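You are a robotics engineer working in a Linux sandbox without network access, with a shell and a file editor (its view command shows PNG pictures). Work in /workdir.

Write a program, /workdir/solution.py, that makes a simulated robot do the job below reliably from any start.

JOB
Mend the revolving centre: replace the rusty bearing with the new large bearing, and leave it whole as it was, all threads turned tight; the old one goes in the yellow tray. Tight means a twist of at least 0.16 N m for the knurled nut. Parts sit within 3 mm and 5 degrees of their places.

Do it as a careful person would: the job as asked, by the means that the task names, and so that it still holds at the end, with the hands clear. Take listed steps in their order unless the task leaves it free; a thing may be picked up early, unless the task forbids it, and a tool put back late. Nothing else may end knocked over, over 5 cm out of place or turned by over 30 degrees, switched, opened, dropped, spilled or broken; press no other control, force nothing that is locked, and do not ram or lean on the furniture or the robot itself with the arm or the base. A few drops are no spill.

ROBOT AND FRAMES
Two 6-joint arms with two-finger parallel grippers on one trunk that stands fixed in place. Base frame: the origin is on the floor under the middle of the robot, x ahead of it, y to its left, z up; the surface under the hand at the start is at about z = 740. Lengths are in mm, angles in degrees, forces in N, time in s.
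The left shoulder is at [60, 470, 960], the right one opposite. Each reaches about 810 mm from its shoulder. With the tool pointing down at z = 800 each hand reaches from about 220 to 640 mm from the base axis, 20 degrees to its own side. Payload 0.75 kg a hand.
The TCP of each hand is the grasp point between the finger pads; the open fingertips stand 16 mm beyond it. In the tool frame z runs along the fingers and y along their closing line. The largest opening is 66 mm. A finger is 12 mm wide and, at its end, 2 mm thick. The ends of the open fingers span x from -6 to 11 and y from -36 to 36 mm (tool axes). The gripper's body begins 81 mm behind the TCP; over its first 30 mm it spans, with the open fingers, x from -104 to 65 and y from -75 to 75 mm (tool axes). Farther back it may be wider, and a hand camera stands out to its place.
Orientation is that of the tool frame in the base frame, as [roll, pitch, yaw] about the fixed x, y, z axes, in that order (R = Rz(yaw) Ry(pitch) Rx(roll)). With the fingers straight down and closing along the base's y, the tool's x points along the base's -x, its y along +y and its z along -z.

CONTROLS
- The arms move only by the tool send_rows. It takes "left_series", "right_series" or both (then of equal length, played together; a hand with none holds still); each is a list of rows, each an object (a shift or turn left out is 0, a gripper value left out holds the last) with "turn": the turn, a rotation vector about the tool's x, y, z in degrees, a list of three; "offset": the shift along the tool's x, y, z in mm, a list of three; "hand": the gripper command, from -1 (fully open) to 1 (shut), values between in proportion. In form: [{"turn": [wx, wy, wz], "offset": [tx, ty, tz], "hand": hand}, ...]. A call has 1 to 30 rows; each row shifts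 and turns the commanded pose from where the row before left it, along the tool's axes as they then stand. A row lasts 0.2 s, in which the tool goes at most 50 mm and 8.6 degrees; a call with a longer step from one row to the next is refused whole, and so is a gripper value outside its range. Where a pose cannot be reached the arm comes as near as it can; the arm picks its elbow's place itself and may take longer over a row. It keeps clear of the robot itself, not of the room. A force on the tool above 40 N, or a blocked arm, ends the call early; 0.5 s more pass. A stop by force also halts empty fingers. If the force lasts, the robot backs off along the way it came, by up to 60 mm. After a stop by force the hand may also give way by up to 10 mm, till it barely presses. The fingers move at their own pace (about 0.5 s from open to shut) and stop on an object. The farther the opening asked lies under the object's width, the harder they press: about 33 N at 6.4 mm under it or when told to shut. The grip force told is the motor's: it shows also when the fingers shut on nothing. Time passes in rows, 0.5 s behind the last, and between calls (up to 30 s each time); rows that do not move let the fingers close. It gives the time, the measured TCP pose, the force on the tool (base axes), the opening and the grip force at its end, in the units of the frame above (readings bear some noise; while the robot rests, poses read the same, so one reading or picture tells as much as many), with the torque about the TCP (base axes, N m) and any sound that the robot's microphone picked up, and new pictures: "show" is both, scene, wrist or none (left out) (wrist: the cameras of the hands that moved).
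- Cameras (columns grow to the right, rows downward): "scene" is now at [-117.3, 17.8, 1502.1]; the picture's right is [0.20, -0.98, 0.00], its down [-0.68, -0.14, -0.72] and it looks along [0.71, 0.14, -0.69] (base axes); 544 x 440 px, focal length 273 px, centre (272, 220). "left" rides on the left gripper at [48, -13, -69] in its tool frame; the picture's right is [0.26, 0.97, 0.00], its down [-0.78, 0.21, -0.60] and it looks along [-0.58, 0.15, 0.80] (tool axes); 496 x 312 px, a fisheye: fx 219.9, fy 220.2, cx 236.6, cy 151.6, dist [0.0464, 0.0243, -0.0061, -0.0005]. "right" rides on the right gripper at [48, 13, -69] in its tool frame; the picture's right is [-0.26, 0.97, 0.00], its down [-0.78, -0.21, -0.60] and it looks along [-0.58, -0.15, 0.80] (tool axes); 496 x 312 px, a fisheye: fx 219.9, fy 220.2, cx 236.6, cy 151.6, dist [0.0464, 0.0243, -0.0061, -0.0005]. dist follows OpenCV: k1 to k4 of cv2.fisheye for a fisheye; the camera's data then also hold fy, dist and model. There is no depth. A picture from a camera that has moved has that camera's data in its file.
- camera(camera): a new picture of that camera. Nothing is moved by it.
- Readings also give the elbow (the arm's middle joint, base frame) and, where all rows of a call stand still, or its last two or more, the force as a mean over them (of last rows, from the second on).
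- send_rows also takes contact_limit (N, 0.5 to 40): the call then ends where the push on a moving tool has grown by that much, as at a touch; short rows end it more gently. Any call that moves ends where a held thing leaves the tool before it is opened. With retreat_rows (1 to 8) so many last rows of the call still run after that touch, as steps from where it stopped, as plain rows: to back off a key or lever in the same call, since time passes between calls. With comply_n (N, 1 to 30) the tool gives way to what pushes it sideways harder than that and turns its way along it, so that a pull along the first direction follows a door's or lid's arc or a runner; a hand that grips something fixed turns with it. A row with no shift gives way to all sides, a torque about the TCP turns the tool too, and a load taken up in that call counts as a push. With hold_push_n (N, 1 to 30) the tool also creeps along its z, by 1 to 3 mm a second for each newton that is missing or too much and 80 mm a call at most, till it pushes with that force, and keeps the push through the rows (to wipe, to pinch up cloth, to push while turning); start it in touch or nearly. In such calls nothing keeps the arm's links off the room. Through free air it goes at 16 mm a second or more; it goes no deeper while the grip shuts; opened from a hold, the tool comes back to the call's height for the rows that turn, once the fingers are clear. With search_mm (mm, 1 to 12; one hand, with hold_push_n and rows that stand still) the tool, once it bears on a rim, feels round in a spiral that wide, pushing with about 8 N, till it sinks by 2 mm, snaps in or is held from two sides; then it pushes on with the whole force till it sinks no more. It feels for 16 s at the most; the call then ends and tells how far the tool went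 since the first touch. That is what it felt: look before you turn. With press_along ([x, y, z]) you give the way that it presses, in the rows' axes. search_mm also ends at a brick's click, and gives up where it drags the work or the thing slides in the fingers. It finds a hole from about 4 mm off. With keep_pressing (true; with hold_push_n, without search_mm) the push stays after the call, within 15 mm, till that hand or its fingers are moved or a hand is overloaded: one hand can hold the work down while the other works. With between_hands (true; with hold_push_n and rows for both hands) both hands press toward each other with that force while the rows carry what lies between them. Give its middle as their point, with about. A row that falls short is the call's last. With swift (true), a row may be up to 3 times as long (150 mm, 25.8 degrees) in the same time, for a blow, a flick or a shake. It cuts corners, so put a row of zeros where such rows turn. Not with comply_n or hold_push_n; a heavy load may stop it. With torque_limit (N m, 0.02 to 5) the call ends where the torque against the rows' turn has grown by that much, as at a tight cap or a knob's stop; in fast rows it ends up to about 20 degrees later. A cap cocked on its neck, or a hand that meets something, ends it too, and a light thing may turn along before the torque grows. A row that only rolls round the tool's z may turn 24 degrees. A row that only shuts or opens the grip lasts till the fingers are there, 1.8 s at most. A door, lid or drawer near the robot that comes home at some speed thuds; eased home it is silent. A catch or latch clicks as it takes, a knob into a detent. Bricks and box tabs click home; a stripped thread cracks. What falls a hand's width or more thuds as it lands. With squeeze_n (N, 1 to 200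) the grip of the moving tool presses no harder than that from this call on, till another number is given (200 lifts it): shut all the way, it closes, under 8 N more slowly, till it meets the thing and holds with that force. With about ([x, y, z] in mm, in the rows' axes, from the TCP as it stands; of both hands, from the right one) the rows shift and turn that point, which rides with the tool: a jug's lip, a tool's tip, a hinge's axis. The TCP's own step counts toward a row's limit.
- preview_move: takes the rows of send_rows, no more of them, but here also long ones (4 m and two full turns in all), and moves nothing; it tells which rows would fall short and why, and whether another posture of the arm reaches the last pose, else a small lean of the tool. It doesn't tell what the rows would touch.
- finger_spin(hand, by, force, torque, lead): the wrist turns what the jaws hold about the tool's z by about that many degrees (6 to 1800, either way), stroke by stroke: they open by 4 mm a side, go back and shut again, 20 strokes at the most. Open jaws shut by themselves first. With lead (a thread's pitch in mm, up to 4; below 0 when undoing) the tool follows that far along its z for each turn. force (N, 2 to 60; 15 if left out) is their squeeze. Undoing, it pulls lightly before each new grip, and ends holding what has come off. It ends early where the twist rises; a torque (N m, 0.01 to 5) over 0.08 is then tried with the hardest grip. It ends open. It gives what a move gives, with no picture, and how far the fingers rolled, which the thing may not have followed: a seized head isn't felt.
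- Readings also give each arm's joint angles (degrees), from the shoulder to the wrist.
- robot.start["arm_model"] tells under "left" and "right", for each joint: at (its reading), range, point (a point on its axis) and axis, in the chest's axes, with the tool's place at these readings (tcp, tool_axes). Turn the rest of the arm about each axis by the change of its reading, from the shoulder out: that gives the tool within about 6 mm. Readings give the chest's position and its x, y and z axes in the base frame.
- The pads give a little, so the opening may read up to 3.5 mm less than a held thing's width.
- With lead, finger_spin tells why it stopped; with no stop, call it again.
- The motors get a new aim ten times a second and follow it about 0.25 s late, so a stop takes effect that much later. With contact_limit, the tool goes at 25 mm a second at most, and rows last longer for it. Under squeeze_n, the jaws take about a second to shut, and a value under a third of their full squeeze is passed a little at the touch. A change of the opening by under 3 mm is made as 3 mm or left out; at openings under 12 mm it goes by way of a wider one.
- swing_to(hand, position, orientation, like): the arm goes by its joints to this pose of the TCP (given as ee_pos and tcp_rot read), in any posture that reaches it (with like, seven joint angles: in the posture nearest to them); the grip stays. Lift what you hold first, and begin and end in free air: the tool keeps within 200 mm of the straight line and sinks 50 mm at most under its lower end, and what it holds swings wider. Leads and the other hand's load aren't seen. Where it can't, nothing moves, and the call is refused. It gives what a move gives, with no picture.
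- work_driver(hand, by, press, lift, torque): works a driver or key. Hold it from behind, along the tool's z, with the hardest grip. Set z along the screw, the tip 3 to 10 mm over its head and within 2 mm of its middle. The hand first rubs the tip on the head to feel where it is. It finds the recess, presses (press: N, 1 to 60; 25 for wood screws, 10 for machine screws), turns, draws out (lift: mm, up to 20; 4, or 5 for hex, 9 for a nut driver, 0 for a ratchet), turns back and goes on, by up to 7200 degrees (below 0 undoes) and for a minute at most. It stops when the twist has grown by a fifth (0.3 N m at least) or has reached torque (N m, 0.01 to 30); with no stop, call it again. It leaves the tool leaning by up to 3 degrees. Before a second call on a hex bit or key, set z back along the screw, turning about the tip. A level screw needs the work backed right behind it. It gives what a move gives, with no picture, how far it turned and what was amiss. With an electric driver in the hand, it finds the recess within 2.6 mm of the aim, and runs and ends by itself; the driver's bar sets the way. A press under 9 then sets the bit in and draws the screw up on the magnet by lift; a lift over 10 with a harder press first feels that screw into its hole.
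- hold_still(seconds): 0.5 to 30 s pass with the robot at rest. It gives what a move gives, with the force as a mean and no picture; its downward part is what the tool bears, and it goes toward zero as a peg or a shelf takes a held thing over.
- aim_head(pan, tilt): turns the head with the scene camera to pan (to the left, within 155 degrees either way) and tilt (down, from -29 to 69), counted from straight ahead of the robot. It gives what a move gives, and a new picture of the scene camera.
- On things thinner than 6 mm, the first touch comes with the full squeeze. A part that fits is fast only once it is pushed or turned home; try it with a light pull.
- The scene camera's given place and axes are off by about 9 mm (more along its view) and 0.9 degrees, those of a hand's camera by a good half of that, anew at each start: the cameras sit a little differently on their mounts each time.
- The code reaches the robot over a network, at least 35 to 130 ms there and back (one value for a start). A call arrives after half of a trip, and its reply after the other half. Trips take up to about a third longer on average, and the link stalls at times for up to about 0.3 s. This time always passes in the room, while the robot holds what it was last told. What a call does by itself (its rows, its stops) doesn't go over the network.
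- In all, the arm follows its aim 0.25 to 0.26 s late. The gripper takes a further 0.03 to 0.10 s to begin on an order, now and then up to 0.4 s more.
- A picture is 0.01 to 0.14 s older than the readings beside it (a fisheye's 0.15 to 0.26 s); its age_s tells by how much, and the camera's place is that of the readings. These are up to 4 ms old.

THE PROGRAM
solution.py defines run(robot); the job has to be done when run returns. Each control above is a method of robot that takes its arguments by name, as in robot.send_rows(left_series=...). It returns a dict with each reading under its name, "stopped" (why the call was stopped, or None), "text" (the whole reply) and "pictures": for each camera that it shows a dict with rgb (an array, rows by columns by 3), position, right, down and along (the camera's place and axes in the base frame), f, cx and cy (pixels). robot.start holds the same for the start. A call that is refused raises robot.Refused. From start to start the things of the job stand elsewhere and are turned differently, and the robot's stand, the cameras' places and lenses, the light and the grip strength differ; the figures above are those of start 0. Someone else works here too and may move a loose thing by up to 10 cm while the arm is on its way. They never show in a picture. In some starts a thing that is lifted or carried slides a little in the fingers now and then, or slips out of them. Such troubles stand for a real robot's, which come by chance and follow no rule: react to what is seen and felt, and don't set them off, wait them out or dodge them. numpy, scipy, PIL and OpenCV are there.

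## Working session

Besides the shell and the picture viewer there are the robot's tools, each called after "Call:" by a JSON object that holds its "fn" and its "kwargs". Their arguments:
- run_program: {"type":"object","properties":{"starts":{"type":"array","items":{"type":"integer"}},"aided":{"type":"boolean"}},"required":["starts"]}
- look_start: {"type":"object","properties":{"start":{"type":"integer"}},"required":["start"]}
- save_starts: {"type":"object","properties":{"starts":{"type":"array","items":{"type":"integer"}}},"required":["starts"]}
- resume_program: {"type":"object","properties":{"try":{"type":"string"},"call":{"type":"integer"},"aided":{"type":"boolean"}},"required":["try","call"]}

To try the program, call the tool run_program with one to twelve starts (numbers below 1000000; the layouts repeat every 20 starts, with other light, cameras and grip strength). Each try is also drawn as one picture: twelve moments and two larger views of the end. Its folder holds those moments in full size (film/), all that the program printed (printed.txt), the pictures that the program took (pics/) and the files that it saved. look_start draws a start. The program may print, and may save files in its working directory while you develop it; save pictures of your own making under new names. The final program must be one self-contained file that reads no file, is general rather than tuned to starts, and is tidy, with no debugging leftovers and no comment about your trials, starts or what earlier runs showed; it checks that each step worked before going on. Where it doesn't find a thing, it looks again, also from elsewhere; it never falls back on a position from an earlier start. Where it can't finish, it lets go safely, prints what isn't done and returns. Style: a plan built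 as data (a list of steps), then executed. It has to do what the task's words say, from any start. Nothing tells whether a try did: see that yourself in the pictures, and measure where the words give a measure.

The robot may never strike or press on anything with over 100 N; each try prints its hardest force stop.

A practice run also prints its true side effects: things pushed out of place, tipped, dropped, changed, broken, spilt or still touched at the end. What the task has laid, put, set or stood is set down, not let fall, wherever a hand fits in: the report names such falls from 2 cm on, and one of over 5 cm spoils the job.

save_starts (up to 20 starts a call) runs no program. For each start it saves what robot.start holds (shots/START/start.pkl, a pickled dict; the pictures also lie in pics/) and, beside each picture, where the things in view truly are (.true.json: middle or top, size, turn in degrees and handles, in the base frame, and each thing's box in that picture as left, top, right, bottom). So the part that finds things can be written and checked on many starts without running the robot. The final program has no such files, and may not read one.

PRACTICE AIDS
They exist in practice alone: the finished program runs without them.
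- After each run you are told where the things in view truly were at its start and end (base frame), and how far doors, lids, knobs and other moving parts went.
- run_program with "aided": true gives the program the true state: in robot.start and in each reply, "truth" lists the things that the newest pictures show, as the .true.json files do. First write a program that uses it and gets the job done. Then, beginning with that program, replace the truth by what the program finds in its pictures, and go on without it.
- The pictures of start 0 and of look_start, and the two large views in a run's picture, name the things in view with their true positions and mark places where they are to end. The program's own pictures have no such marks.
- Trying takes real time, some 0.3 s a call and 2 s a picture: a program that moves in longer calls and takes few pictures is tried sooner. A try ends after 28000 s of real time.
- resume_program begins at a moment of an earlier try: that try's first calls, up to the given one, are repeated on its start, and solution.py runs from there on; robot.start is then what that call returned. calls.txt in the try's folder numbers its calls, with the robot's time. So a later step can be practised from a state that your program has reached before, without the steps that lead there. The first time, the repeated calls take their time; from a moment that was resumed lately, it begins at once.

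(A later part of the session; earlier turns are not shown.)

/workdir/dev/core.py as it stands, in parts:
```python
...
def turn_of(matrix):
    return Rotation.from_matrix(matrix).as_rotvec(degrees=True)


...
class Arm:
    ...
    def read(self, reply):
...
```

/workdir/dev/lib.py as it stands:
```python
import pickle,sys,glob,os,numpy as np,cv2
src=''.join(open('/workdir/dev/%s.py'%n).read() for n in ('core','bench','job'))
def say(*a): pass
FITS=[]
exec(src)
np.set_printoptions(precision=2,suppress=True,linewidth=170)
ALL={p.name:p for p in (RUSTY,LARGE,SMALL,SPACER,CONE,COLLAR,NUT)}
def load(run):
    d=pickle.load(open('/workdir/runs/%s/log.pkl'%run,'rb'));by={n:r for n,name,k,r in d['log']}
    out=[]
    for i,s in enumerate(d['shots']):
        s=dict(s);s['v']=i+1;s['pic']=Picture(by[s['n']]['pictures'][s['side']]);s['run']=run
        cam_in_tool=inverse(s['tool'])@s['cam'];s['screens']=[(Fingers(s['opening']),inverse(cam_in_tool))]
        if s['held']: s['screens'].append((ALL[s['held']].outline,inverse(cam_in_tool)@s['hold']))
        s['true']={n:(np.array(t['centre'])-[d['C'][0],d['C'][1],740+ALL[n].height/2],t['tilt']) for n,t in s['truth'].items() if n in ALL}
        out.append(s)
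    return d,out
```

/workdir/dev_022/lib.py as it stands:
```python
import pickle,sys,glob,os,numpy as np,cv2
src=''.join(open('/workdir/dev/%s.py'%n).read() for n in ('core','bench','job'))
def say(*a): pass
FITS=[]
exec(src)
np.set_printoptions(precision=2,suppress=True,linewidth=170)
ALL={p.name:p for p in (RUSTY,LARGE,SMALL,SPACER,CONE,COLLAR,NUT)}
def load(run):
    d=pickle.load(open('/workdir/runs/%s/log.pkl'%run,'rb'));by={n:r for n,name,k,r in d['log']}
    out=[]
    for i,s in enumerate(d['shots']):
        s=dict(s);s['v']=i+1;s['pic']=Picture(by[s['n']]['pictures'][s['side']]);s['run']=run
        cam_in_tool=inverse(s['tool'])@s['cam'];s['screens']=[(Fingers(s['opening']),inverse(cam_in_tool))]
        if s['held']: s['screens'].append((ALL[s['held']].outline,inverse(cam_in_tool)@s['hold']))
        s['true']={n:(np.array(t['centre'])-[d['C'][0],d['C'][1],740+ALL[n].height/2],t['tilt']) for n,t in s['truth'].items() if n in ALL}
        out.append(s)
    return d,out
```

```bash
cd /workdir && for s in 85 86 88 89; do echo "=== $s"; grep -n -E "INJECT|GRIP|TROUBLE|anyhow|search|SOUND|MISS|STOP|again.*t[1-9][0-9]" runs/023_start$s/log.txt | cut -c1-170 | head -44; done; cat dev/mont.py
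```

```text
=== 85
77:    INJECT cone head 1 4
78:    SOUND ['heard: thud']
79:    STOP injected slip [0. 0. 1.]
80:    GRIP cone head 0.0 [-145.4  129.7   34.6]
81:TROUBLE remove the cone head has left the fingers
88:    anyhow cone head 0.41 0.00 least 0.55 [-131.4  147.7   -0. ] t0 [-269.  -86.    3.] t90
90:    search cone head [-145.4  129.7] 0.24 [-47.4 -40.3] [-269.  -86.    3.] t90
95:    anyhow cone head 0.46 0.12 least 0.55 [-58.4 -57.7  14. ] t51 [-269.  -86.    3.] t90
97:    search cone head [-15.4 129.7] 0.30 [104.6  11.7] [-269.  -86.    3.] t90
102:    search cone head [-80.4 242.3] 0.32 [89.6 81.3] [-269.  -86.    3.] t90
107:    anyhow cone head 0.39 0.30 least 0.55 [108.8  89.9   3. ] t67 [-269.  -86.    3.] t90
109:    search cone head [-210.4  242.3] 0.26 [-82.4 137.3] [-269.  -86.    3.] t90
115:    anyhow cone head 0.26 0.23 least 0.55 [-73.2 116.1   6.9] t22 [-269.  -86.    3.] t90
117:    search cone head [-275.4  129.7] 0.38 [-445.4  -40.3] [-269.  -86.    3.] t90
121:    anyhow cone head 0.41 0.00 least 0.55 [-426.5  -40.2   -0. ] t0 [-269.  -86.    3.] t90
123:    search cone head [-210.4   17.1] 0.28 [-78.4 117.1] [-269.  -86.    3.] t90
129:    anyhow cone head 0.28 0.23 least 0.55 [-67.9 108.5   3.2] t90 [-269.  -86.    3.] t90
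131:    search cone head [-80.4  17.1] 0.16 [-250.4  -96.9] [-269.  -86.    3.] t90
138:    anyhow cone head 0.15 0.36 least 0.55 [-256.7  -84.8    3.2] t91 [-269.  -86.    3.] t90
140:    search cone head [114.6 129.7] 0.31 [-27.4 -40.3] [-269.  -86.    3.] t90
144:    anyhow cone head 0.45 0.16 least 0.55 [-31.9 -73.9   3.2] t91 [-269.  -86.    3.] t90
146:    search cone head [-15.4 354.9] 0.41 [-60.4 437.9] [-269.  -86.    3.] t90
150:    anyhow cone head 0.41 0.01 least 0.55 [-63.6 443.9  -0. ] t0 [-269.  -86.    3.] t90
152:    search cone head [-275.4  354.9] 0.41 [-242.4  321.9] [-269.  -86.    3.] t90
156:    anyhow cone head 0.42 0.00 least 0.55 [-241.3  303.8    0. ] t0 [-269.  -86.    3.] t90
158:    search cone head [-275.4  -95.4] 0.15 [-270.4  -99.4] [-269.  -86.    3.] t90
163:    anyhow cone head 0.20 0.43 least 0.55 [-261.5  -84.1    3.2] t93 [-269.  -86.    3.] t90
165:    search cone head [-15.4 -95.4] 0.26 [36.6  2.6] [-269.  -86.    3.] t90
169:    anyhow cone head 0.31 0.22 least 0.55 [ 22.2 -20.8  28.3] t39 [-269.  -86.    3.] t90
170:TROUBLE recover the cone head is not to be found
227:    INJECT rusty bearing 4 7
228:    STOP injected slip [-1.  2.  3.]
229:TROUBLE discard the arm was stopped: injected slip
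230:    STOP stopped in row 10 (left hand): the held thing left the tool; the commanded pose is now the measured one [ 1. -1. -1.]
231:    GRIP rusty bearing 0.0 [-13.6  67.   92.2]
232:TROUBLE recover the rusty bearing has left the fingers
239:    search rusty bearing [-13.6  67. ] 0.26 [-101.6   36. ] [-101.   36.    0.] t180
262:    again rusty bearing 0.82 [ 0.1 -0.2  0.1 -0.2 -0.1 -0. ] [-100.7   36.    -0.1] [-101.   36.    0.] t180
265:    SOUND ['heard: thud']
266:    STOP stopped in row 17 (left hand): the held thing left the tool; the commanded pose is now the measured one [ 3. -3.  0.]
267:    GRIP rusty bearing 0.0 [-111.2  -57.3  125. ]
268:TROUBLE discard the rusty bearing has left the fingers
390:    anyhow cone head 0.41 0.00 least 0.55 [-147.4  142.7   -0. ] t0 [-269.  -86.    3.] t90
392:    search cone head [-145.4  129.7] 0.24 [-22.4 -40.3] [-269.  -86.    3.] t90
=== 86
116:TROUBLE remove something is in the way of the brass spacer
210:    anyhow brass spacer 0.34 0.50 least 0.55 [-77.9 169.   16. ] t25 [-93.  183.    5.5] t45
212:    search brass spacer [-87.5 180.8] 0.34 [-82.5 162.8] [-93.  183.    5.5] t45
221:    anyhow brass spacer 0.45 0.53 least 0.55 [-77.  166.   12.9] t25 [-93.  183.    5.5] t45
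223:    search brass spacer [ 42.5 180.8] 0.43 [100.5 258.8] [-93.  183.    5.5] t45
228:    anyhow brass spacer 0.43 0.03 least 0.55 [102.9 264.4  -0. ] t0 [-93.  183.    5.5] t45
230:    search brass spacer [-22.5 293.4] 0.43 [ 55.5 284.4] [-93.  183.    5.5] t45
235:    anyhow brass spacer 0.44 0.01 least 0.55 [ 53.4 304.7  -0. ] t0 [-93.  183.    5.5] t45
237:    search brass spacer [-152.5  293.4] 0.43 [-184.5  451.4] [-93.  183.    5.5] t45
241:    anyhow brass spacer 0.44 0.00 least 0.55 [-184.5  481.4    0. ] t0 [-93.  183.    5.5] t45
243:    search brass spacer [-217.5  180.8] 0.44 [-200.5  235.8] [-93.  183.    5.5] t45
252:    anyhow brass spacer 0.44 0.00 least 0.55 [-185.5  256.8    0. ] t0 [-93.  183.    5.5] t45
254:    search brass spacer [-152.5   68.2] 0.43 [  7.5 233.2] [-93.  183.    5.5] t45
262:    anyhow brass spacer 0.44 0.00 least 0.55 [ -3.5 254.2   0. ] t0 [-93.  183.    5.5] t45
264:    search brass spacer [-22.5  68.2] 0.43 [ 41.5 119.2] [-93.  183.    5.5] t45
269:    anyhow brass spacer 0.44 0.00 least 0.55 [ 48.5 145.2   0. ] t0 [-93.  183.    5.5] t45
271:    search brass spacer [172.5 180.8] 0.43 [220.5 341.8] [-93.  183.    5.5] t45
275:    anyhow brass spacer 0.43 0.03 least 0.55 [218.7 343.1  -0. ] t0 [-93.  183.    5.5] t45
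277:    search brass spacer [ 42.5 405.9] 0.43 [-17.5 545.9] [-93.  183.    5.5] t45
281:    anyhow brass spacer 0.44 0.02 least 0.55 [-20.4 546.6  -0. ] t0 [-93.  183.    5.5] t45
283:    search brass spacer [-217.5  405.9] 0.43 [-73.5 521.9] [-93.  183.    5.5] t45
287:    anyhow brass spacer 0.44 0.00 least 0.55 [-77.5 546.9   0. ] t0 [-93.  183.    5.5] t45
289:    search brass spacer [-217.5  -44.4] 0.44 [-194.5   14.6] [-93.  183.    5.5] t45
300:    anyhow brass spacer 0.44 0.00 least 0.55 [-190.4   32.6    0. ] t0 [-93.  183.    5.5] t45
302:    search brass spacer [ 42.5 -44.4] 0.13 [  -3.5 -205.4] [-93.  183.    5.5] t45
305:    anyhow brass spacer 0.23 0.43 least 0.55 [  15.  -212.7   15. ] t46 [-93.  183.    5.5] t45
306:TROUBLE mount the brass spacer is not to be found
316:    anyhow brass spacer 0.36 0.51 least 0.55 [-87.3 171.1  17.9] t83 [-93.  183.    5.5] t45
318:    search brass spacer [-87.5 180.8] 0.35 [-82.5 162.8] [-93.  183.    5.5] t45
324:    anyhow brass spacer 0.45 0.03 least 0.55 [-98.1 138.9  -0. ] t0 [-93.  183.    5.5] t45
326:    search brass spacer [ 42.5 180.8] 0.43 [100.5 261.8] [-93.  183.    5.5] t45
331:    anyhow brass spacer 0.43 0.00 least 0.55 [ 94.3 289.7  -0. ] t0 [-93.  183.    5.5] t45
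333:    search brass spacer [-22.5 293.4] 0.43 [ 46.5 457.4] [-93.  183.    5.5] t45
337:    anyhow brass spacer 0.44 0.00 least 0.55 [ 57.5 481.4   0. ] t0 [-93.  183.    5.5] t45
339:    search brass spacer [-152.5  293.4] 0.43 [-135.5  432.4] [-93.  183.    5.5] t45
343:    anyhow brass spacer 0.44 0.00 least 0.55 [-128.5  461.3   -0. ] t0 [-93.  183.    5.5] t45
345:    search brass spacer [-217.5  180.8] 0.44 [-200.5  242.8] [-93.  183.    5.5] t45
353:    anyhow brass spacer 0.44 0.00 least 0.55 [-194.5  251.8   -0. ] t0 [-93.  183.    5.5] t45
355:    search brass spacer [-152.5   68.2] 0.43 [ 10.5 226.2] [-93.  183.    5.5] t45
362:    anyhow brass spacer 0.44 0.00 least 0.55 [ -7.6 250.2  -0. ] t0 [-93.  183.    5.5] t45
364:    search brass spacer [-22.5  68.2] 0.43 [ 44.5 109.2] [-93.  183.    5.5] t45
369:    anyhow brass spacer 0.44 0.00 least 0.55 [ 42.5 125.2   0. ] t0 [-93.  183.    5.5] t45
371:    search brass spacer [172.5 180.8] 0.43 [219.5 341.8] [-93.  183.    5.5] t45
375:    anyhow brass spacer 0.43 0.03 least 0.55 [221.3 347.9  -0. ] t0 [-93.  183.    5.5] t45
=== 88
45:    INJECT knurled nut 12 15
46:    SOUND ['heard: thud']
47:    STOP injected slip [ 2. -1. -1.]
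48:    GRIP knurled nut 0.0 [-63.3   5.6 138.9]
49:TROUBLE remove the knurled nut has left the fingers
52:    search knurled nut [-63.3   5.6] 0.54 [-48.3 -74.4] [-283.   49.    0.] t180
54:    search knurled nut [66.7  5.6] 0.52 [169.7  56.6] [-283.   49.    0.] t180
56:    search knurled nut [  1.7 118.2] 0.52 [100.7 183.2] [-283.   49.    0.] t180
58:    search knurled nut [-128.3  118.2] 0.52 [-98.3  39.2] [-283.   49.    0.] t180
60:    search knurled nut [-193.3    5.6] 0.52 [-199.3  -74.4] [-283.   49.    0.] t180
62:    search knurled nut [-128.3 -107. ] 0.19 [  -9.3 -277. ] [-283.   49.    0.] t180
64:    anyhow knurled nut 0.12 0.67 least 0.55 [   6.8 -294.7   10.9] t74 [-283.   49.    0.] t180
70:    again knurled nut 0.41 [-0.2 -0.   8.3  0.2 -0.4  0. ] [  13.3 -290.1   13.4] [-283.   49.    0.] t180
72:    MISS knurled nut 0.0 [-283.   49.    0.] t180
73:TROUBLE recover the fingers missed the knurled nut
82:    INJECT flanged collar 5 8
83:    STOP injected slip [-1.  1. -1.]
84:    GRIP flanged collar 0.0 [ -1.9   0.7 150.9]
85:TROUBLE remove the flanged collar has left the fingers
97:    INJECT flanged collar 3 6
98:    STOP injected slip [ 1. -0.  1.]
99:    GRIP flanged collar 0.0 [-92.5  81.4  10.6]
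100:TROUBLE remove the flanged collar has left the fingers
147:    INJECT brass spacer 7 10
148:    STOP injected slip [-1.  0.  3.]
149:TROUBLE remove the arm was stopped: injected slip
153:    INJECT brass spacer 12 13
154:    STOP injected slip [ 0. -0.  1.]
155:TROUBLE recover the arm was stopped: injected slip
206:TROUBLE mount the large bearing is no longer where it was
309:    INJECT flanged collar 21 22
310:    STOP injected slip [-1.  1. -0.]
311:    GRIP flanged collar 0.0 [ -2.3   0.4 155.3]
312:TROUBLE mount the flanged collar has left the fingers
319:    anyhow knurled nut 0.13 0.37 least 0.55 [ -20.5 -299.1   15.6] t48 [-283.   49.    0.] t180
321:    search knurled nut [   6.8 -294.7] 0.13 [ -33.2 -292.7] [-283.   49.    0.] t180
323:    anyhow knurled nut 0.12 0.34 least 0.55 [  -2.  -286.    14.6] t62 [-283.   49.    0.] t180
325:    search knurled nut [ 136.8 -294.7] 0.21 [  17.8 -326.7] [-283.   49.    0.] t180
327:    anyhow knurled nut 0.14 0.59 least 0.55 [  12.1 -344.6   14. ] t38 [-283.   49.    0.] t180
328:TROUBLE fasten no hand gets at the fallen knurled nut
330:    anyhow knurled nut 0.19 0.54 least 0.55 [  20.7 -332.    16.3] t35 [-283.   49.    0.] t180
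332:    search knurled nut [ 142.1 -344.6] 0.26 [  23.1 -333.6] [-283.   49.    0.] t180
334:    anyhow knurled nut 0.18 0.52 least 0.55 [  22.  -333.6   16.6] t37 [-283.   49.    0.] t180
336:    search knurled nut [  77.1 -232. ] 0.12 [ -37.9 -293. ] [-283.   49.    0.] t180
=== 89
59:    INJECT knurled nut 5 8
60:    STOP injected slip [-0.  1.  0.]
61:    GRIP knurled nut 0.0 [-105.5   93.6   23.2]
62:TROUBLE remove the knurled nut has left the fingers
143:    INJECT rusty bearing 12 14
144:    STOP injected slip [-3.  4.  0.]
146:    GRIP rusty bearing 9.2 [ -0.9   0.2 125.7]
147:TROUBLE discard the rusty bearing has left the fingers
217:    SOUND ['heard: thud']
218:    STOP stopped in row 13 (right hand): the held thing left the tool; the commanded pose is now the measured one [1. 0. 0.]
219:    GRIP rusty bearing 0.0 [ -95.  -138.7  144.7]
220:TROUBLE discard the rusty bearing has left the fingers
228:    search rusty bearing [ -95.  -138.7] 0.47 [-265.   -45.7] [-246. -163.    0.] t0
229:    STOP a row fell short [0. 1. 2.]
230:TROUBLE recover the arm was stopped: a row fell short
231:    STOP a row fell short [-0. -4.  1.]
232:TROUBLE discard the arm was stopped: a row fell short
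233:    STOP a row fell short [0. 1. 0.]
234:TROUBLE discard the arm was stopped: a row fell short
import sys
from PIL import Image, ImageDraw
def mont(files,out,cols=2,scale=1.0,rot=0,crop=None):
    ims=[]
    for f in files:
        m=Image.open(f).convert('RGB')
        if crop: m=m.crop(crop)
        if rot: m=m.rotate(rot,expand=True)
        m=m.resize((int(m.width*scale),int(m.height*scale)),Image.BICUBIC)
        ImageDraw.Draw(m).text((4,4),'/'.join(f.split('/')[-3::2]),fill=(255,255,0))
        ims.append(m)
    w=max(m.width for m in ims);h=max(m.height for m in ims)
    rows=(len(ims)+cols-1)//cols
    W=Image.new('RGB',(w*cols,h*rows))
    for i,m in enumerate(ims): W.paste(m,((i%cols)*w,(i//cols)*h))
    W.save(out)
if __name__=='__main__':
    import argparse
    a=argparse.ArgumentParser();a.add_argument('files',nargs='+');a.add_argument('-o',default='/workdir/pics/m.png');a.add_argument('-c',type=int,default=2);a.add_argument('-s',type=float,default=1);a.add_argument('-r',type=int,default=0);a.add_argument('--crop',type=int,nargs=4)
    a=a.parse_args();mont(a.files,a.o,a.c,a.s,a.r,a.crop)
```

```bash
cd /workdir && sed -n 100,126p runs/023_start86/log.txt | cut -c1-190; echo; grep -n -B3 -A14 -E "INJECT rusty" runs/023_start82/log.txt | cut -c1-170; sed -n 196,208p runs/023_start88/log.txt | cut -c1-170
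```

```text
    twist 77.8->91.8 [0. 0.] [-0.4 -0.  86.4] [ 3. -2. -1.] 21.8
    twist 91.8->100.4 [0. 0.] [-0.7  0.  94.2] [ 3. -3. -1.] 21.8
    twist 100.4->108.2 [0. 0.] [ -0.6   0.2 102.6] [ 0. -0. -1.] 21.8
    twist 108.2->116.6 [0. 0.] [ -0.4  -0.  112.8] [ 2. -2.  1.] 21.8
    twist 116.6->126.8 [0. 0.] [  0.   -0.4 120.6] [ 6. -5. -0.] 21.8
    twist 126.8->134.6 [0. 0.] [ -0.4  -0.3 132.1] [ 4. -3. -1.] 21.8
   v26 call 189 t346
    scan large bearing 0.16 0.93 [-106.9   -4.1   -0.1] [-107.   -4.    0.] t0
    scan large bearing 0.45 0.00 [-103.3  -97.9    0. ] [-107.   -4.    0.] t0
    scan knurled nut 0.35 0.81 [-77.3 166.7  -0.1] [-78. 167.   0.] t0
    scan flanged collar 0.20 0.86 [-156.    69.3   -0.1] [-156.   69.    0.] t0
    scan cone head 0.32 0.29 [-109.5   38.3   -0.1] [-27. 134.   0.] t0
    scan small bearing 0.42 0.80 [-139.4  135.2   -0. ] [-140.   135.    -0.5] t0
   v27 call 192 t350
    held 0.73 [ 0.8  0.  -1.  -0.  -2.  -0. ] truth [-90.  181.   22.5] t0 est [-88.4 180.8  21.3] hold [-1.4  0.   1.6]
  down brass spacer [-87.7 180.3   7.5] 0 4 [-6.  5. 18.]
TROUBLE remove something is in the way of the brass spacer
   v28 call 196 t357
    scan large bearing 0.16 0.94 [-106.8   -4.2   -0. ] [-107.   -4.    0.] t0
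    scan large bearing 0.45 0.01 [-87.9 -72.1  -0. ] [-107.   -4.    0.] t0
    scan knurled nut 0.35 0.81 [-76.7 166.6  -0.2] [-77. 167.   0.] t0
    scan flanged collar 0.20 0.85 [-156.    69.1   -0.1] [-156.   69.    0.] t0
    scan flanged collar 0.45 0.21 [-106.8   30.5    0. ] [-156.   69.    0.] t0
    scan cone head 0.33 0.30 [-109.6   38.6   -0.1] [-27. 134.   0.] t0
    scan small bearing 0.41 0.80 [-139.5  135.2   -0. ] [-140.   135.    -0.5] t0
   v29 call 199 t360
    held 0.66 [  2.4   0.4   3.1  -0.4 -24.   -0. ] truth [-92.  183.   27.5] t21 est [-87.8 181.5  26.1] hold [-3.7  0.5 -1.5]

127-    twist 125.2->133.7 [0. 0.] [ -0.8  -0.6 130.5] [ 1. -1. -1.] 33.8
128-   v29 call 219 t401
129-  tray [-137.9  -62.4] [-140.5  -63.6]
130:    INJECT rusty bearing 3 6
131-    SOUND ['heard: thud']
132-    STOP injected slip [-0. -0.  1.]
133-    GRIP rusty bearing 0.0 [-135.   -71.7  126.5]
134-TROUBLE discard the rusty bearing has left the fingers
135-   v30 call 227 t411
136-    scan cone head 0.38 0.31 [45.1 15.   0.1] [-28. 141.   0.] t0
137-    scan brass spacer 0.44 0.05 [45.6 70.  -0. ] None
138-    anyhow rusty bearing 0.45 0.78 least 0.55 [-139.6  -65.3    4.2] t2 [-139.  -66.    4.] t0
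139-   v31 call 230 t418
140-    scan large bearing 0.43 0.04 [ -23.7 -192.9    0. ] [ 88. -59.   0.] t0
141-    scan knurled nut 0.28 0.89 [-92.4  93.6   0. ] [-92.  92.   0.] t0
142-    scan cone head 0.44 0.08 [-30.4  70.    0.1] [-28. 141.   0.] t0
143-    scan brass spacer 0.44 0.00 [ 45.4 112.5   0. ] None
144-    anyhow rusty bearing 0.45 0.80 least 0.55 [-139.5  -65.3    4.2] t2 [-139.  -66.    4.] t0
  tray [ -23.1 -335.2] [ -22.6 -335.2]
  in tray 0.33 [ -22.3 -332.5] [ -20. -331.    4.] t0
STEP 7 fit the new large bearing call 331 t561 cpu28 [ 0.1 -1.3 -0.7 -0.  -0.1 -0. ]
   v54 call 335 t572
    scan large bearing 0.26 0.82 [  8.8 -88.3  -0.3] [  8. -88.   0.] t0
    scan large bearing 0.45 0.00 [ -15.7 -198.9   -0. ] [  8. -88.   0.] t0
    scan cone head 0.40 0.22 [ -4.  -84.9  -0. ] [-125.    3.    0.] t0
    scan brass spacer 0.44 0.00 [135.1 105.7  -0. ] [ 36.  129.   -0.5] t0
   v55 call 339 t577
    again large bearing 0.01 [-0.4  0.  -0.   0.  -0.   0. ] [  8.8 -87.9  -0.3] [ -51. -103.    0.] t0
TROUBLE mount the large bearing is no longer where it was
   v56 call 344 t582
    scan large bearing 0.20 0.80 [ -50.8 -104.1   -0.3] [ -51. -103.    0.] t0
```

```bash
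cd /workdir && grep -n -E "down |scan knurled|STEP" runs/023_start86/log.txt | head -24 | cut -c1-170; sed -n 144,160p runs/023_start82/log.txt | cut -c1-170; python3 dev/mont.py runs/023_start86/v026.jpg runs/023_start86/v019.jpg -c 2 -s 0.8
```

```text
1:STEP 0 find the centre, the new bearing and the tray call 0 t0 cpu0 
6:STEP 1 unscrew the knurled nut call 16 t23 cpu1 [ 0.  -1.1 -0.6  0.   0.   0. ]
50:  down knurled nut [-90.7  85.6  -1.2] 0 8 [-3.  3.  9.]
51:STEP 2 take off the flanged collar call 105 t159 cpu3 [ 0.1 -1.2 -0.5  0.1  0.  -0.2]
60:    scan knurled nut 0.25 0.88 [-91.7  86.2  -0.1] [-92.  86.   0.] t0
63:  down flanged collar [-155.    69.3   -0.8] 0 4 [-1.  0.  2.]
64:STEP 3 take off the cone head call 126 t200 cpu4 [ 0.1 -1.1 -0.6  0.2  0.1 -0. ]
79:  down cone head [-26.3 134.3  -0.4] 0 4 [-1.  0. -3.]
80:STEP 4 take off the small bearing call 150 t257 cpu5 [ 0.1 -1.1 -0.7  0.2  0.   0.1]
94:  down small bearing [-138.6  134.4    0.4] 0 4 [-1.  1. -0.]
95:STEP 5 take off the brass spacer call 172 t303 cpu6 [ 0.1 -1.4 -0.3  0.1 -0.2  0.1]
109:    scan knurled nut 0.35 0.81 [-77.3 166.7  -0.1] [-78. 167.   0.] t0
115:  down brass spacer [-87.7 180.3   7.5] 0 4 [-6.  5. 18.]
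120:    scan knurled nut 0.35 0.81 [-76.7 166.6  -0.2] [-77. 167.   0.] t0
127:  down brass spacer [-87.4 180.7   2.8] 0 8 [-3.  3. 15.]
128:STEP 6 put the rusty bearing in the tray call 204 t371 cpu9 [ 0.1 -1.  -0.8  0.1  0.2  0.1]
147:  down rusty bearing [-187.6  -24.8   -0.5] 0 4 [-1.  3.  2.]
153:    scan knurled nut 0.41 0.84 [-75.4 168.3   0.2] [-75. 165.   0.] t0
171:  down rusty bearing [  13.3 -181.4    2.2] 4.0 8 [1. 2. 6.]
175:STEP 7 fit the new large bearing call 267 t495 cpu14 [-0.  -1.2 -0.5  0.  -0.2  0. ]
178:    scan knurled nut 0.37 0.88 [-75.  165.8  -0. ] [-75. 165.   0.] t0
200:STEP 8 put back the brass spacer call 299 t570 cpu16 [ 0.  -1.4 -0.3  0.1 -0.3  0.1]
202:    scan knurled nut 0.27 0.70 [-74.6 165.2  -0.2] [-75. 165.   0.] t0
214:    scan knurled nut 0.36 0.75 [-74.8 165.1  -0.2] [-75. 165.   0.] t0
    anyhow rusty bearing 0.45 0.80 least 0.55 [-139.5  -65.3    4.2] t2 [-139.  -66.    4.] t0
   v32 call 233 t429
    scan large bearing 0.31 0.72 [ 90.  -58.7  -0.1] [ 88. -59.   0.] t0
    anyhow rusty bearing 0.46 0.76 least 0.55 [-139.4  -65.     5.1] t3 [-139.  -66.    4.] t0
   v33 call 237 t437
    again rusty bearing 0.72 [ 0.4  0.5 -1.8 -0.5  0.1 -0. ] [-139.   -65.4    3.3] [-139.  -66.    4.] t0
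    settle [ 0.7  0.2 -0.5] 2
  picked rusty bearing left lean 20 op 33.6 [ 6.2  0.  18.8]
   v34 call 246 t457
    scan large bearing 0.25 0.90 [ 88.9 -60.9   0. ] [ 88. -59.   0.] t0
    scan cone head 0.41 0.00 [107.7 183.9   0. ] [-28. 141.   0.] t0
   v35 call 249 t462
    held 0.63 [ 0.2  0.2 -0.1  0.  -1.2  0. ] truth [ 65. 128.  15.] t2 est [ 66.2 127.6  14.9] hold [ 0.3  0.2 -0.1]
  down rusty bearing [ 70.4 125.8   0. ] 0 4 [-1.  1.  3.]
   v36 call 256 t472
    scan cone head 0.36 0.24 [ 57.3 128.4  -0. ] [-28. 141.   0.] t0
    scan brass spacer 0.44 0.06 [ 44.9 120.1  -0. ] None
```

View /workdir/pics/m.png

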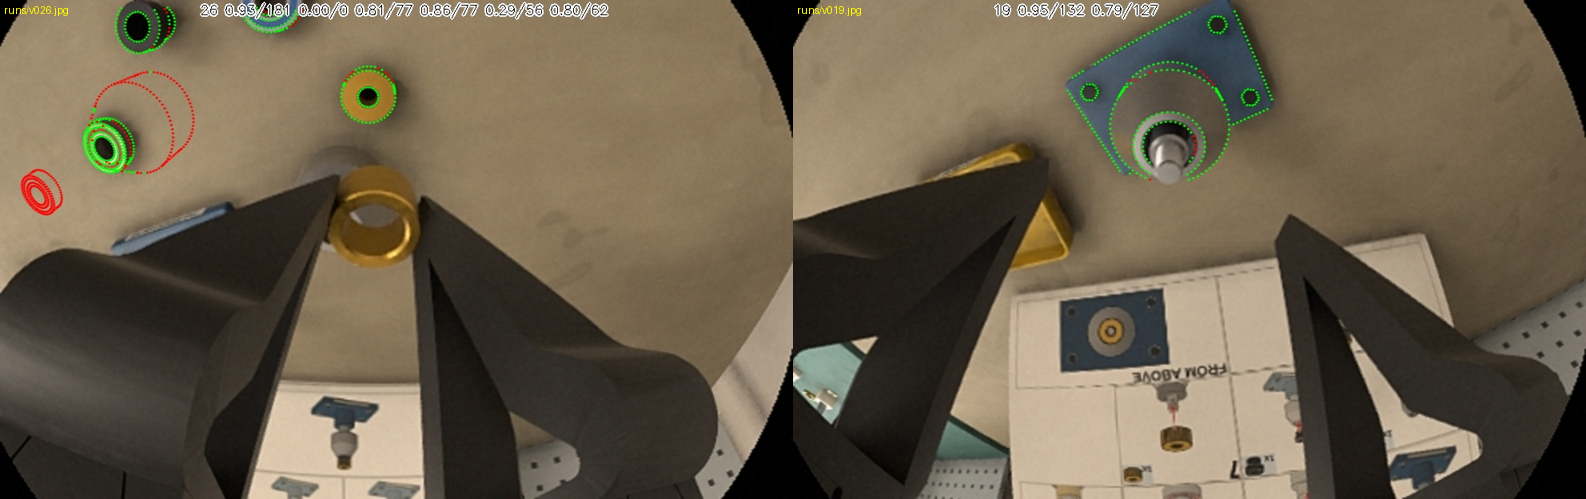

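```bash
cd /workdir && sed -n 160,182p runs/023_start82/log.txt | grep -v scan | cut -c1-170; cat runs/023_start82/printed.txt | head; ls runs/023_start82 | grep -v jpg; grep -h -E "left the tool" -B3 -A2 runs/0{17,21,22,23}_*/log.txt | grep -E "GRIP|INJECT" | cut -c1-100; grep -l GRIP runs/0{15,16,17,21,22}_*/log.txt | while read f; do echo $f $(grep GRIP $f | cut -c10-70 | tr '\n' '|'); done
```

```text
   v37 call 260 t476
    again rusty bearing 0.77 [ 0.4  0.4  0.2  0.3 -0.2  0. ] [ 70.  125.    0.3] [ 69. 125.   0.] t0
    settle [0.1 0.4 0.3] 1
  picked rusty bearing left lean 0 op 33.6 [ 2.3  0.  16.8]
   v38 call 267 t491
  tray [-138.6  -62.2] [-137.9  -62.4]
   v39 call 270 t495
    held 0.61 [ 0.4  0.2 -0.6  0.1  0.4 -0. ] truth [-139.  -63.   25.] t0 est [-138.8  -62.7   24.2] hold [0.  0.2 0.4]
  down rusty bearing [-137.1  -65.5    2.8] 4.0 8 [-1.  2.  4.]
   v40 call 278 t508
  tray [-136.6  -63.2] [-138.6  -62.2]
  in tray 0.32 [-138.1  -64.5] [-137.  -66.    4.] t0
STEP 7 fit the new large bearing call 278 t508 cpu28 [ 0.  -1.4 -0.1 -0.  -0.4 -0.1]
   v41 call 281 t514
   v42 call 285 t519
    again large bearing 0.64 [ 0.1  0.6  0.3 -0.  -0.3 -0. ] [ 88.9 -59.8   0.3] [ 88. -59.   0.] t0
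    settle [ 1.   0.2 -0.3] 3
  picked large bearing left lean 33 op 33.6 [ 8.6  0.  19.6]
discard: the rusty bearing has left the fingers
mount: the cone head has left the fingers
calls.txt
film
film.png
log.pkl
log.txt
pics
printed.txt
solution.py
    GRIP rusty bearing 0.0 [ -49.3 -154.6  115.5]
    GRIP rusty bearing 0.0 [-65.8 195.4  32.5]
    GRIP knurled nut 0.0 [-29.5  22.5 141.8]
    GRIP flanged collar 0.0 [ -0.2   0.8 124.1]
    GRIP cone head 47.3 [ 2.6 -1.4 68.3]
    GRIP knurled nut 0.0 [-113.9   50.8   23.9]
    GRIP cone head 47.2 [ 0.4 -4.1 73.4]
    GRIP small bearing 9.4 [ -0.3  -0.3 132.7]
    GRIP flanged collar 0.0 [-53.8 125.2  23.8]
    GRIP flanged collar 0.0 [ -1.8  -0.3 145.1]
    GRIP knurled nut 0.0 [-122.1   58.4   83.8]
    GRIP flanged collar 0.0 [-67.6 151.9  83.9]
    GRIP large bearing 0.0 [ 35.4 141.6 113.6]
    INJECT rusty bearing 4 7
    GRIP rusty bearing 0.0 [-13.6  67.   92.2]
    GRIP rusty bearing 0.0 [-111.2  -57.3  125. ]
    GRIP knurled nut 0.0 [-35.7  43.4 134.8]
    GRIP cone head 0.0 [  1.8  99.8 129.7]
    GRIP rusty bearing 0.0 [ -95.  -138.7  144.7]
runs/015_start26/log.txt cone head 45.2 [ 0. 1. 156.] t0|
runs/016_start29/log.txt knurled nut 0.0 [-15.3 11.6 132.9]|knurled nut 0.0 [ 0.2 -0.3 156.4]|
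runs/016_start32/log.txt knurled nut 0.0 [-99.5 57.2 44.7]|
runs/017_start30/log.txt rusty bearing 0.0 [ -49.3 -154.6 115.5]|
runs/017_start38/log.txt rusty bearing 0.0 [-65.8 195.4 32.5]|
runs/017_start42/log.txt knurled nut 0.0 [-29.5 22.5 141.8]|flanged collar 0.0 [ -0.2 0.8 124.1]|
runs/021_start51/log.txt cone head 47.3 [ 2.6 -1.4 68.3]|
runs/021_start52/log.txt knurled nut 0.0 [-113.9 50.8 23.9]|cone head 47.2 [ 0.4 -4.1 73.4]|
runs/021_start54/log.txt small bearing 9.4 [ -0.3 -0.3 132.7]|
runs/022_start62/log.txt flanged collar 0.0 [-53.8 125.2 23.8]|
runs/022_start63/log.txt flanged collar 0.0 [ -1.8 -0.3 145.1]|
runs/022_start68/log.txt knurled nut 0.0 [-122.1 58.4 83.8]|
runs/022_start77/log.txt flanged collar 0.0 [-67.6 151.9 83.9]|
```

```bash
cd /workdir && cat > /tmp/a.py <<'E'
exec(open('/workdir/dev/lib.py').read())
for s in range(80,92):
    d=pickle.load(open('/workdir/runs/023_start%d/log.pkl'%s,'rb'));b=d['marks'][1]['bench']
    sc=[r for n,name,kk,r in d['log'] if name=='camera'][0]
    T={t['name']:t for t in sc['truth']}
    L=b['leaflet'];t=T.get('leaflet')
    print(s,None if L is None else (L[:2,3],round(turn_of(L[:3,:3])[2])), t and (np.array(t['centre'][:2])-d['C'][:2],t.get('turn'),t.get('size')))
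    if s in (83,84):
        cv2.imwrite('/tmp/sc%d.png'%s,sc['pictures']['scene']['rgb'][:,:,::-1]);cv2.imwrite('/tmp/rm%d.png'%s,cv2.resize((b['room'][::-1,::-1]>0)*255.,(440,440),interpolation=0))
E
python3 /tmp/a.py; python3 dev/mont.py /tmp/sc83.png /tmp/rm83.png /tmp/sc84.png /tmp/rm84.png -c 2
```

```text
80 (array([ 92.66, 102.16]), -8) None
81 (array([162.68, 125.19]), -6) None
82 (array([208.04, -20.04]), -8) None
83 (array([140.53,  -0.71]), -16) None
84 (array([217.94, -99.44]), -12) None
85 (array([128., -88.]), 0) None
86 (array([162.66, -32.17]), -16) None
87 (array([104.68,  70.  ]), 10) None
88 (array([226.61, -71.99]), -10) None
89 (array([223.36, -59.05]), 16) None
90 (array([ 124.92, -118.46]), 2) None
91 (array([120.56,  97.2 ]), -6) None[ WARN:0@0.457] global loadsave.cpp:1063 imwrite_ Unsupported depth image for selected encoder is fallbacked to CV_8U.
```

View /workdir/pics/m.png

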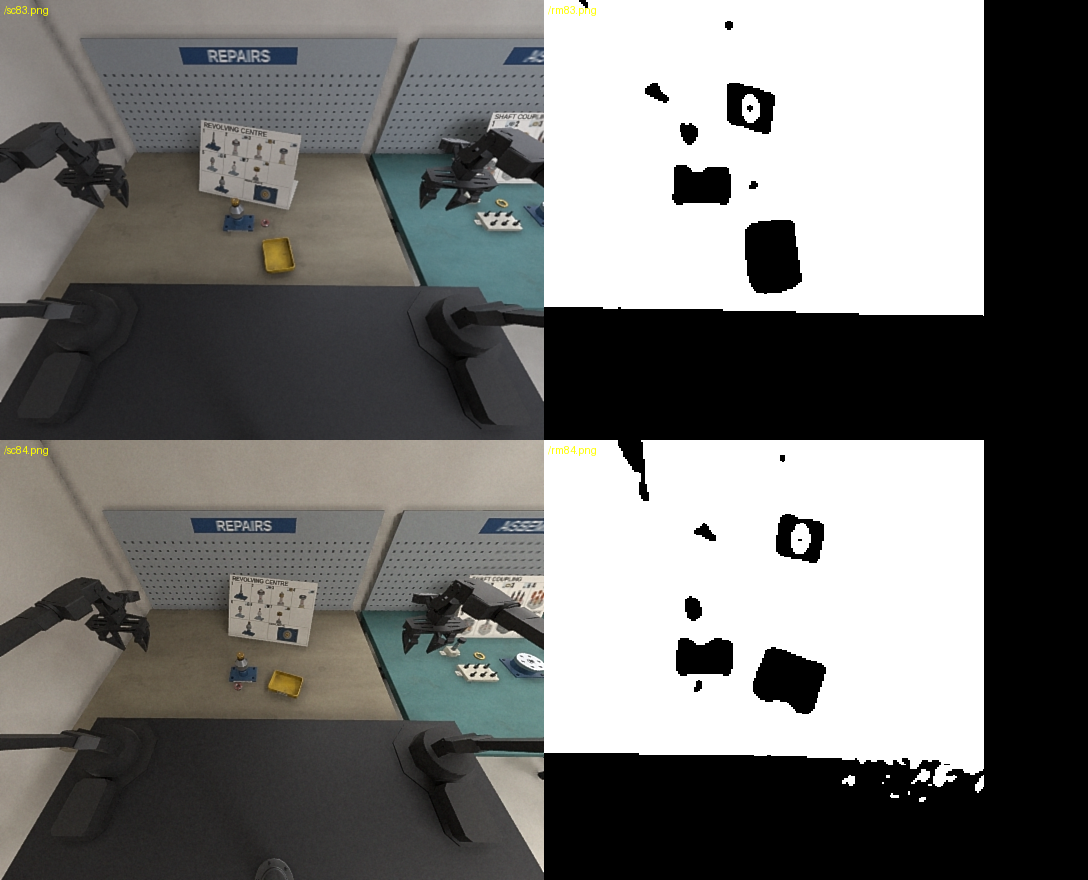

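```bash
cd /workdir && sed -n 225,235p runs/023_start83/log.txt | grep "^   v"; sed -n 193,198p runs/023_start84/log.txt | grep "^   v"; sed -n 134,138p runs/023_start85/log.txt | grep "^   v";  sed -n 58,60p runs/023_start81/log.txt | grep "^   v"
```

```text
   v46 call 333 t572
   v47 call 336 t577
   v48 call 339 t581
   v49 call 344 t588
   v49 call 311 t563
   v16 call 113 t166
```

```bash
cd /workdir && sed -n 186,198p runs/023_start84/log.txt | cut -c1-120 | grep -v scan;  sed -n 131,138p runs/023_start85/log.txt | cut -c1-120| grep -v scan; python3 dev/mont.py runs/023_start83/v047.jpg runs/023_start83/v049.jpg runs/023_start81/v016.jpg runs/023_start81/v015.jpg -c 2 -s 0.7
```

```text
   v45 call 295 t524
    search large bearing [115.9   2.7] 0.28 [241.9  12.7] [-176.   24.    0.] t180
   v46 call 298 t529
    anyhow large bearing 0.41 0.50 least 0.55 [247.2  23.7  28.1] t55 [-176.   24.    0.] t180
   v47 call 301 t536
    search large bearing [ 50.9 115.3] 0.33 [-47.1 -54.7] [-176.   24.    0.] t180
   v48 call 304 t543
    anyhow large bearing 0.39 0.78 least 0.55 [-22.8 -61.7  12.4] t107 [-176.   24.    0.] t180
   v49 call 311 t563
    again large bearing 0.19 [-0.1  1.1 -7.5 -0.1  0.5 -0. ] [-21.8 -54.5  10.2] [-176.   24.    0.] t180
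    search cone head [-80.4  17.1] 0.16 [-250.4  -96.9] [-269.  -86.    3.] t90
   v35 call 208 t355
    anyhow cone head 0.15 0.36 least 0.55 [-256.7  -84.8    3.2] t91 [-269.  -86.    3.] t90
```

View /workdir/pics/m.png

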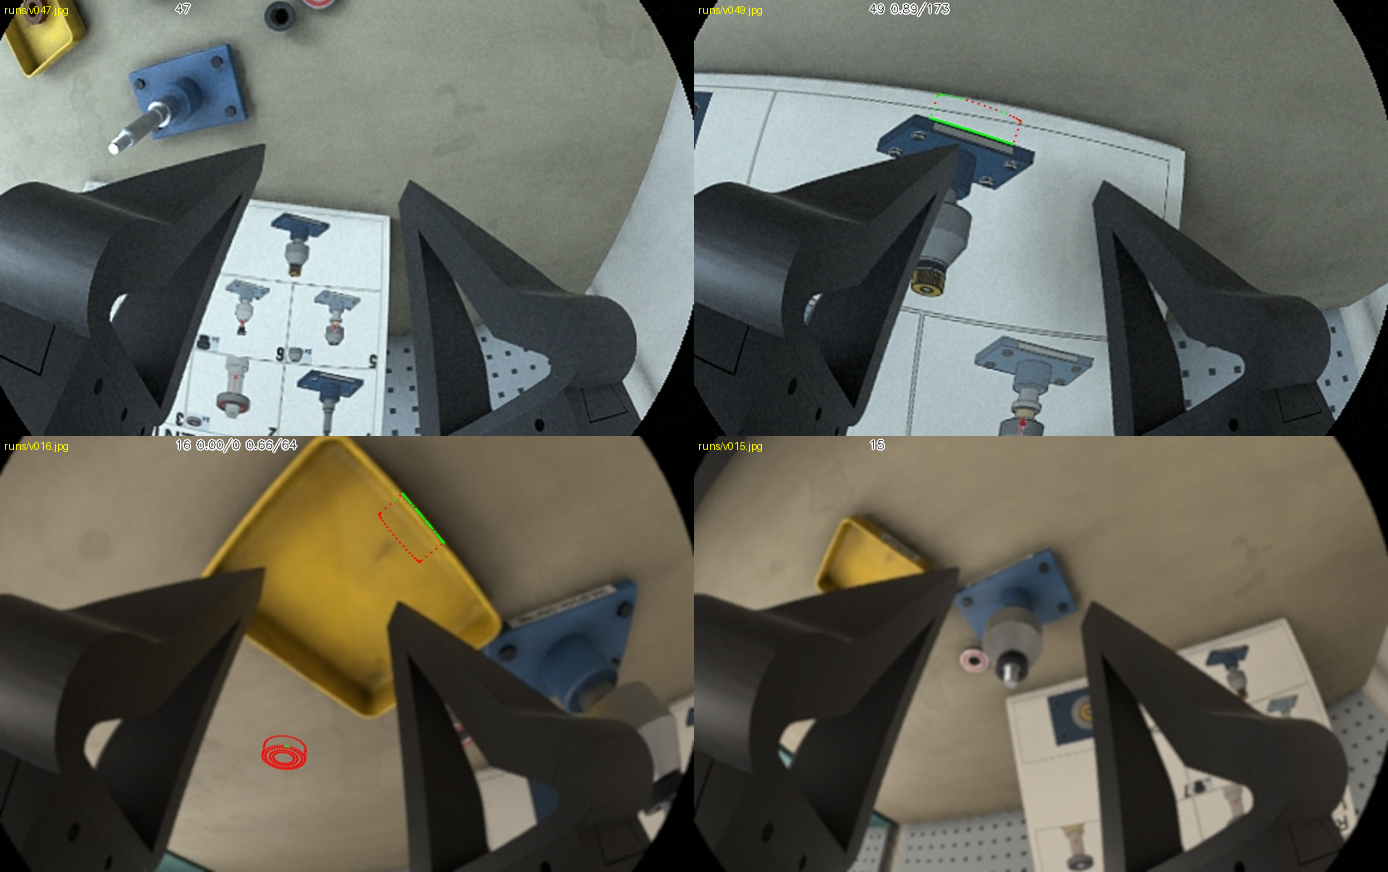

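```bash
cd /workdir && ls runs/023_start85/film | head -20; python3 dev/mont.py runs/023_start85/v035.jpg runs/023_start85/v034.jpg -c 2 -s 0.7 -o pics/m2.png; grep -n "fell short" -B6 runs/023_start85/log.txt | head -12 | cut -c1-150; grep -n -i "reach" runs/023_start85/calls.txt | head -3 | cut -c1-400
```

```text
00_0s.png
01_28s.png
02_77s.png
03_112s.png
04_179s.png
05_256s.png
06_408s.png
07_564s.png
08_696s.png
09_819s.png
10_1018s.png
11_1150s.png
432-   v97 call 549 t1009
433-    scan knurled nut 0.43 0.89 [-100.3   72.4   -0. ] [-101.   71.    0.] t0
434-    scan flanged collar 0.45 0.25 [54.8 17.8 -0. ] [-55. 119.   0.] t0
435-    scan cone head 0.44 0.11 [-240.7  -83.6    0. ] [-269.  -86.    3.] t90
436-    scan cone head 0.40 0.17 [-281.6  -81.    -0. ] [-269.  -86.    3.] t90
437-    anyhow cone head 0.16 0.59 least 0.55 [-268.1  -86.7    3. ] t91 [-269.  -86.    3.] t90
438:    STOP a row fell short [ 4. -5.  2.]
439:TROUBLE mount the arm was stopped: a row fell short
--
454-    search cone head [-138.1  -86.7] 0.20 [-251.1  -98.7] [-269.  -86.    3.] t90
455-   v102 call 572 t1049
456-    scan flanged collar 0.45 0.26 [47.3 19.4 -0.1] [-55. 119.   0.] t0
```

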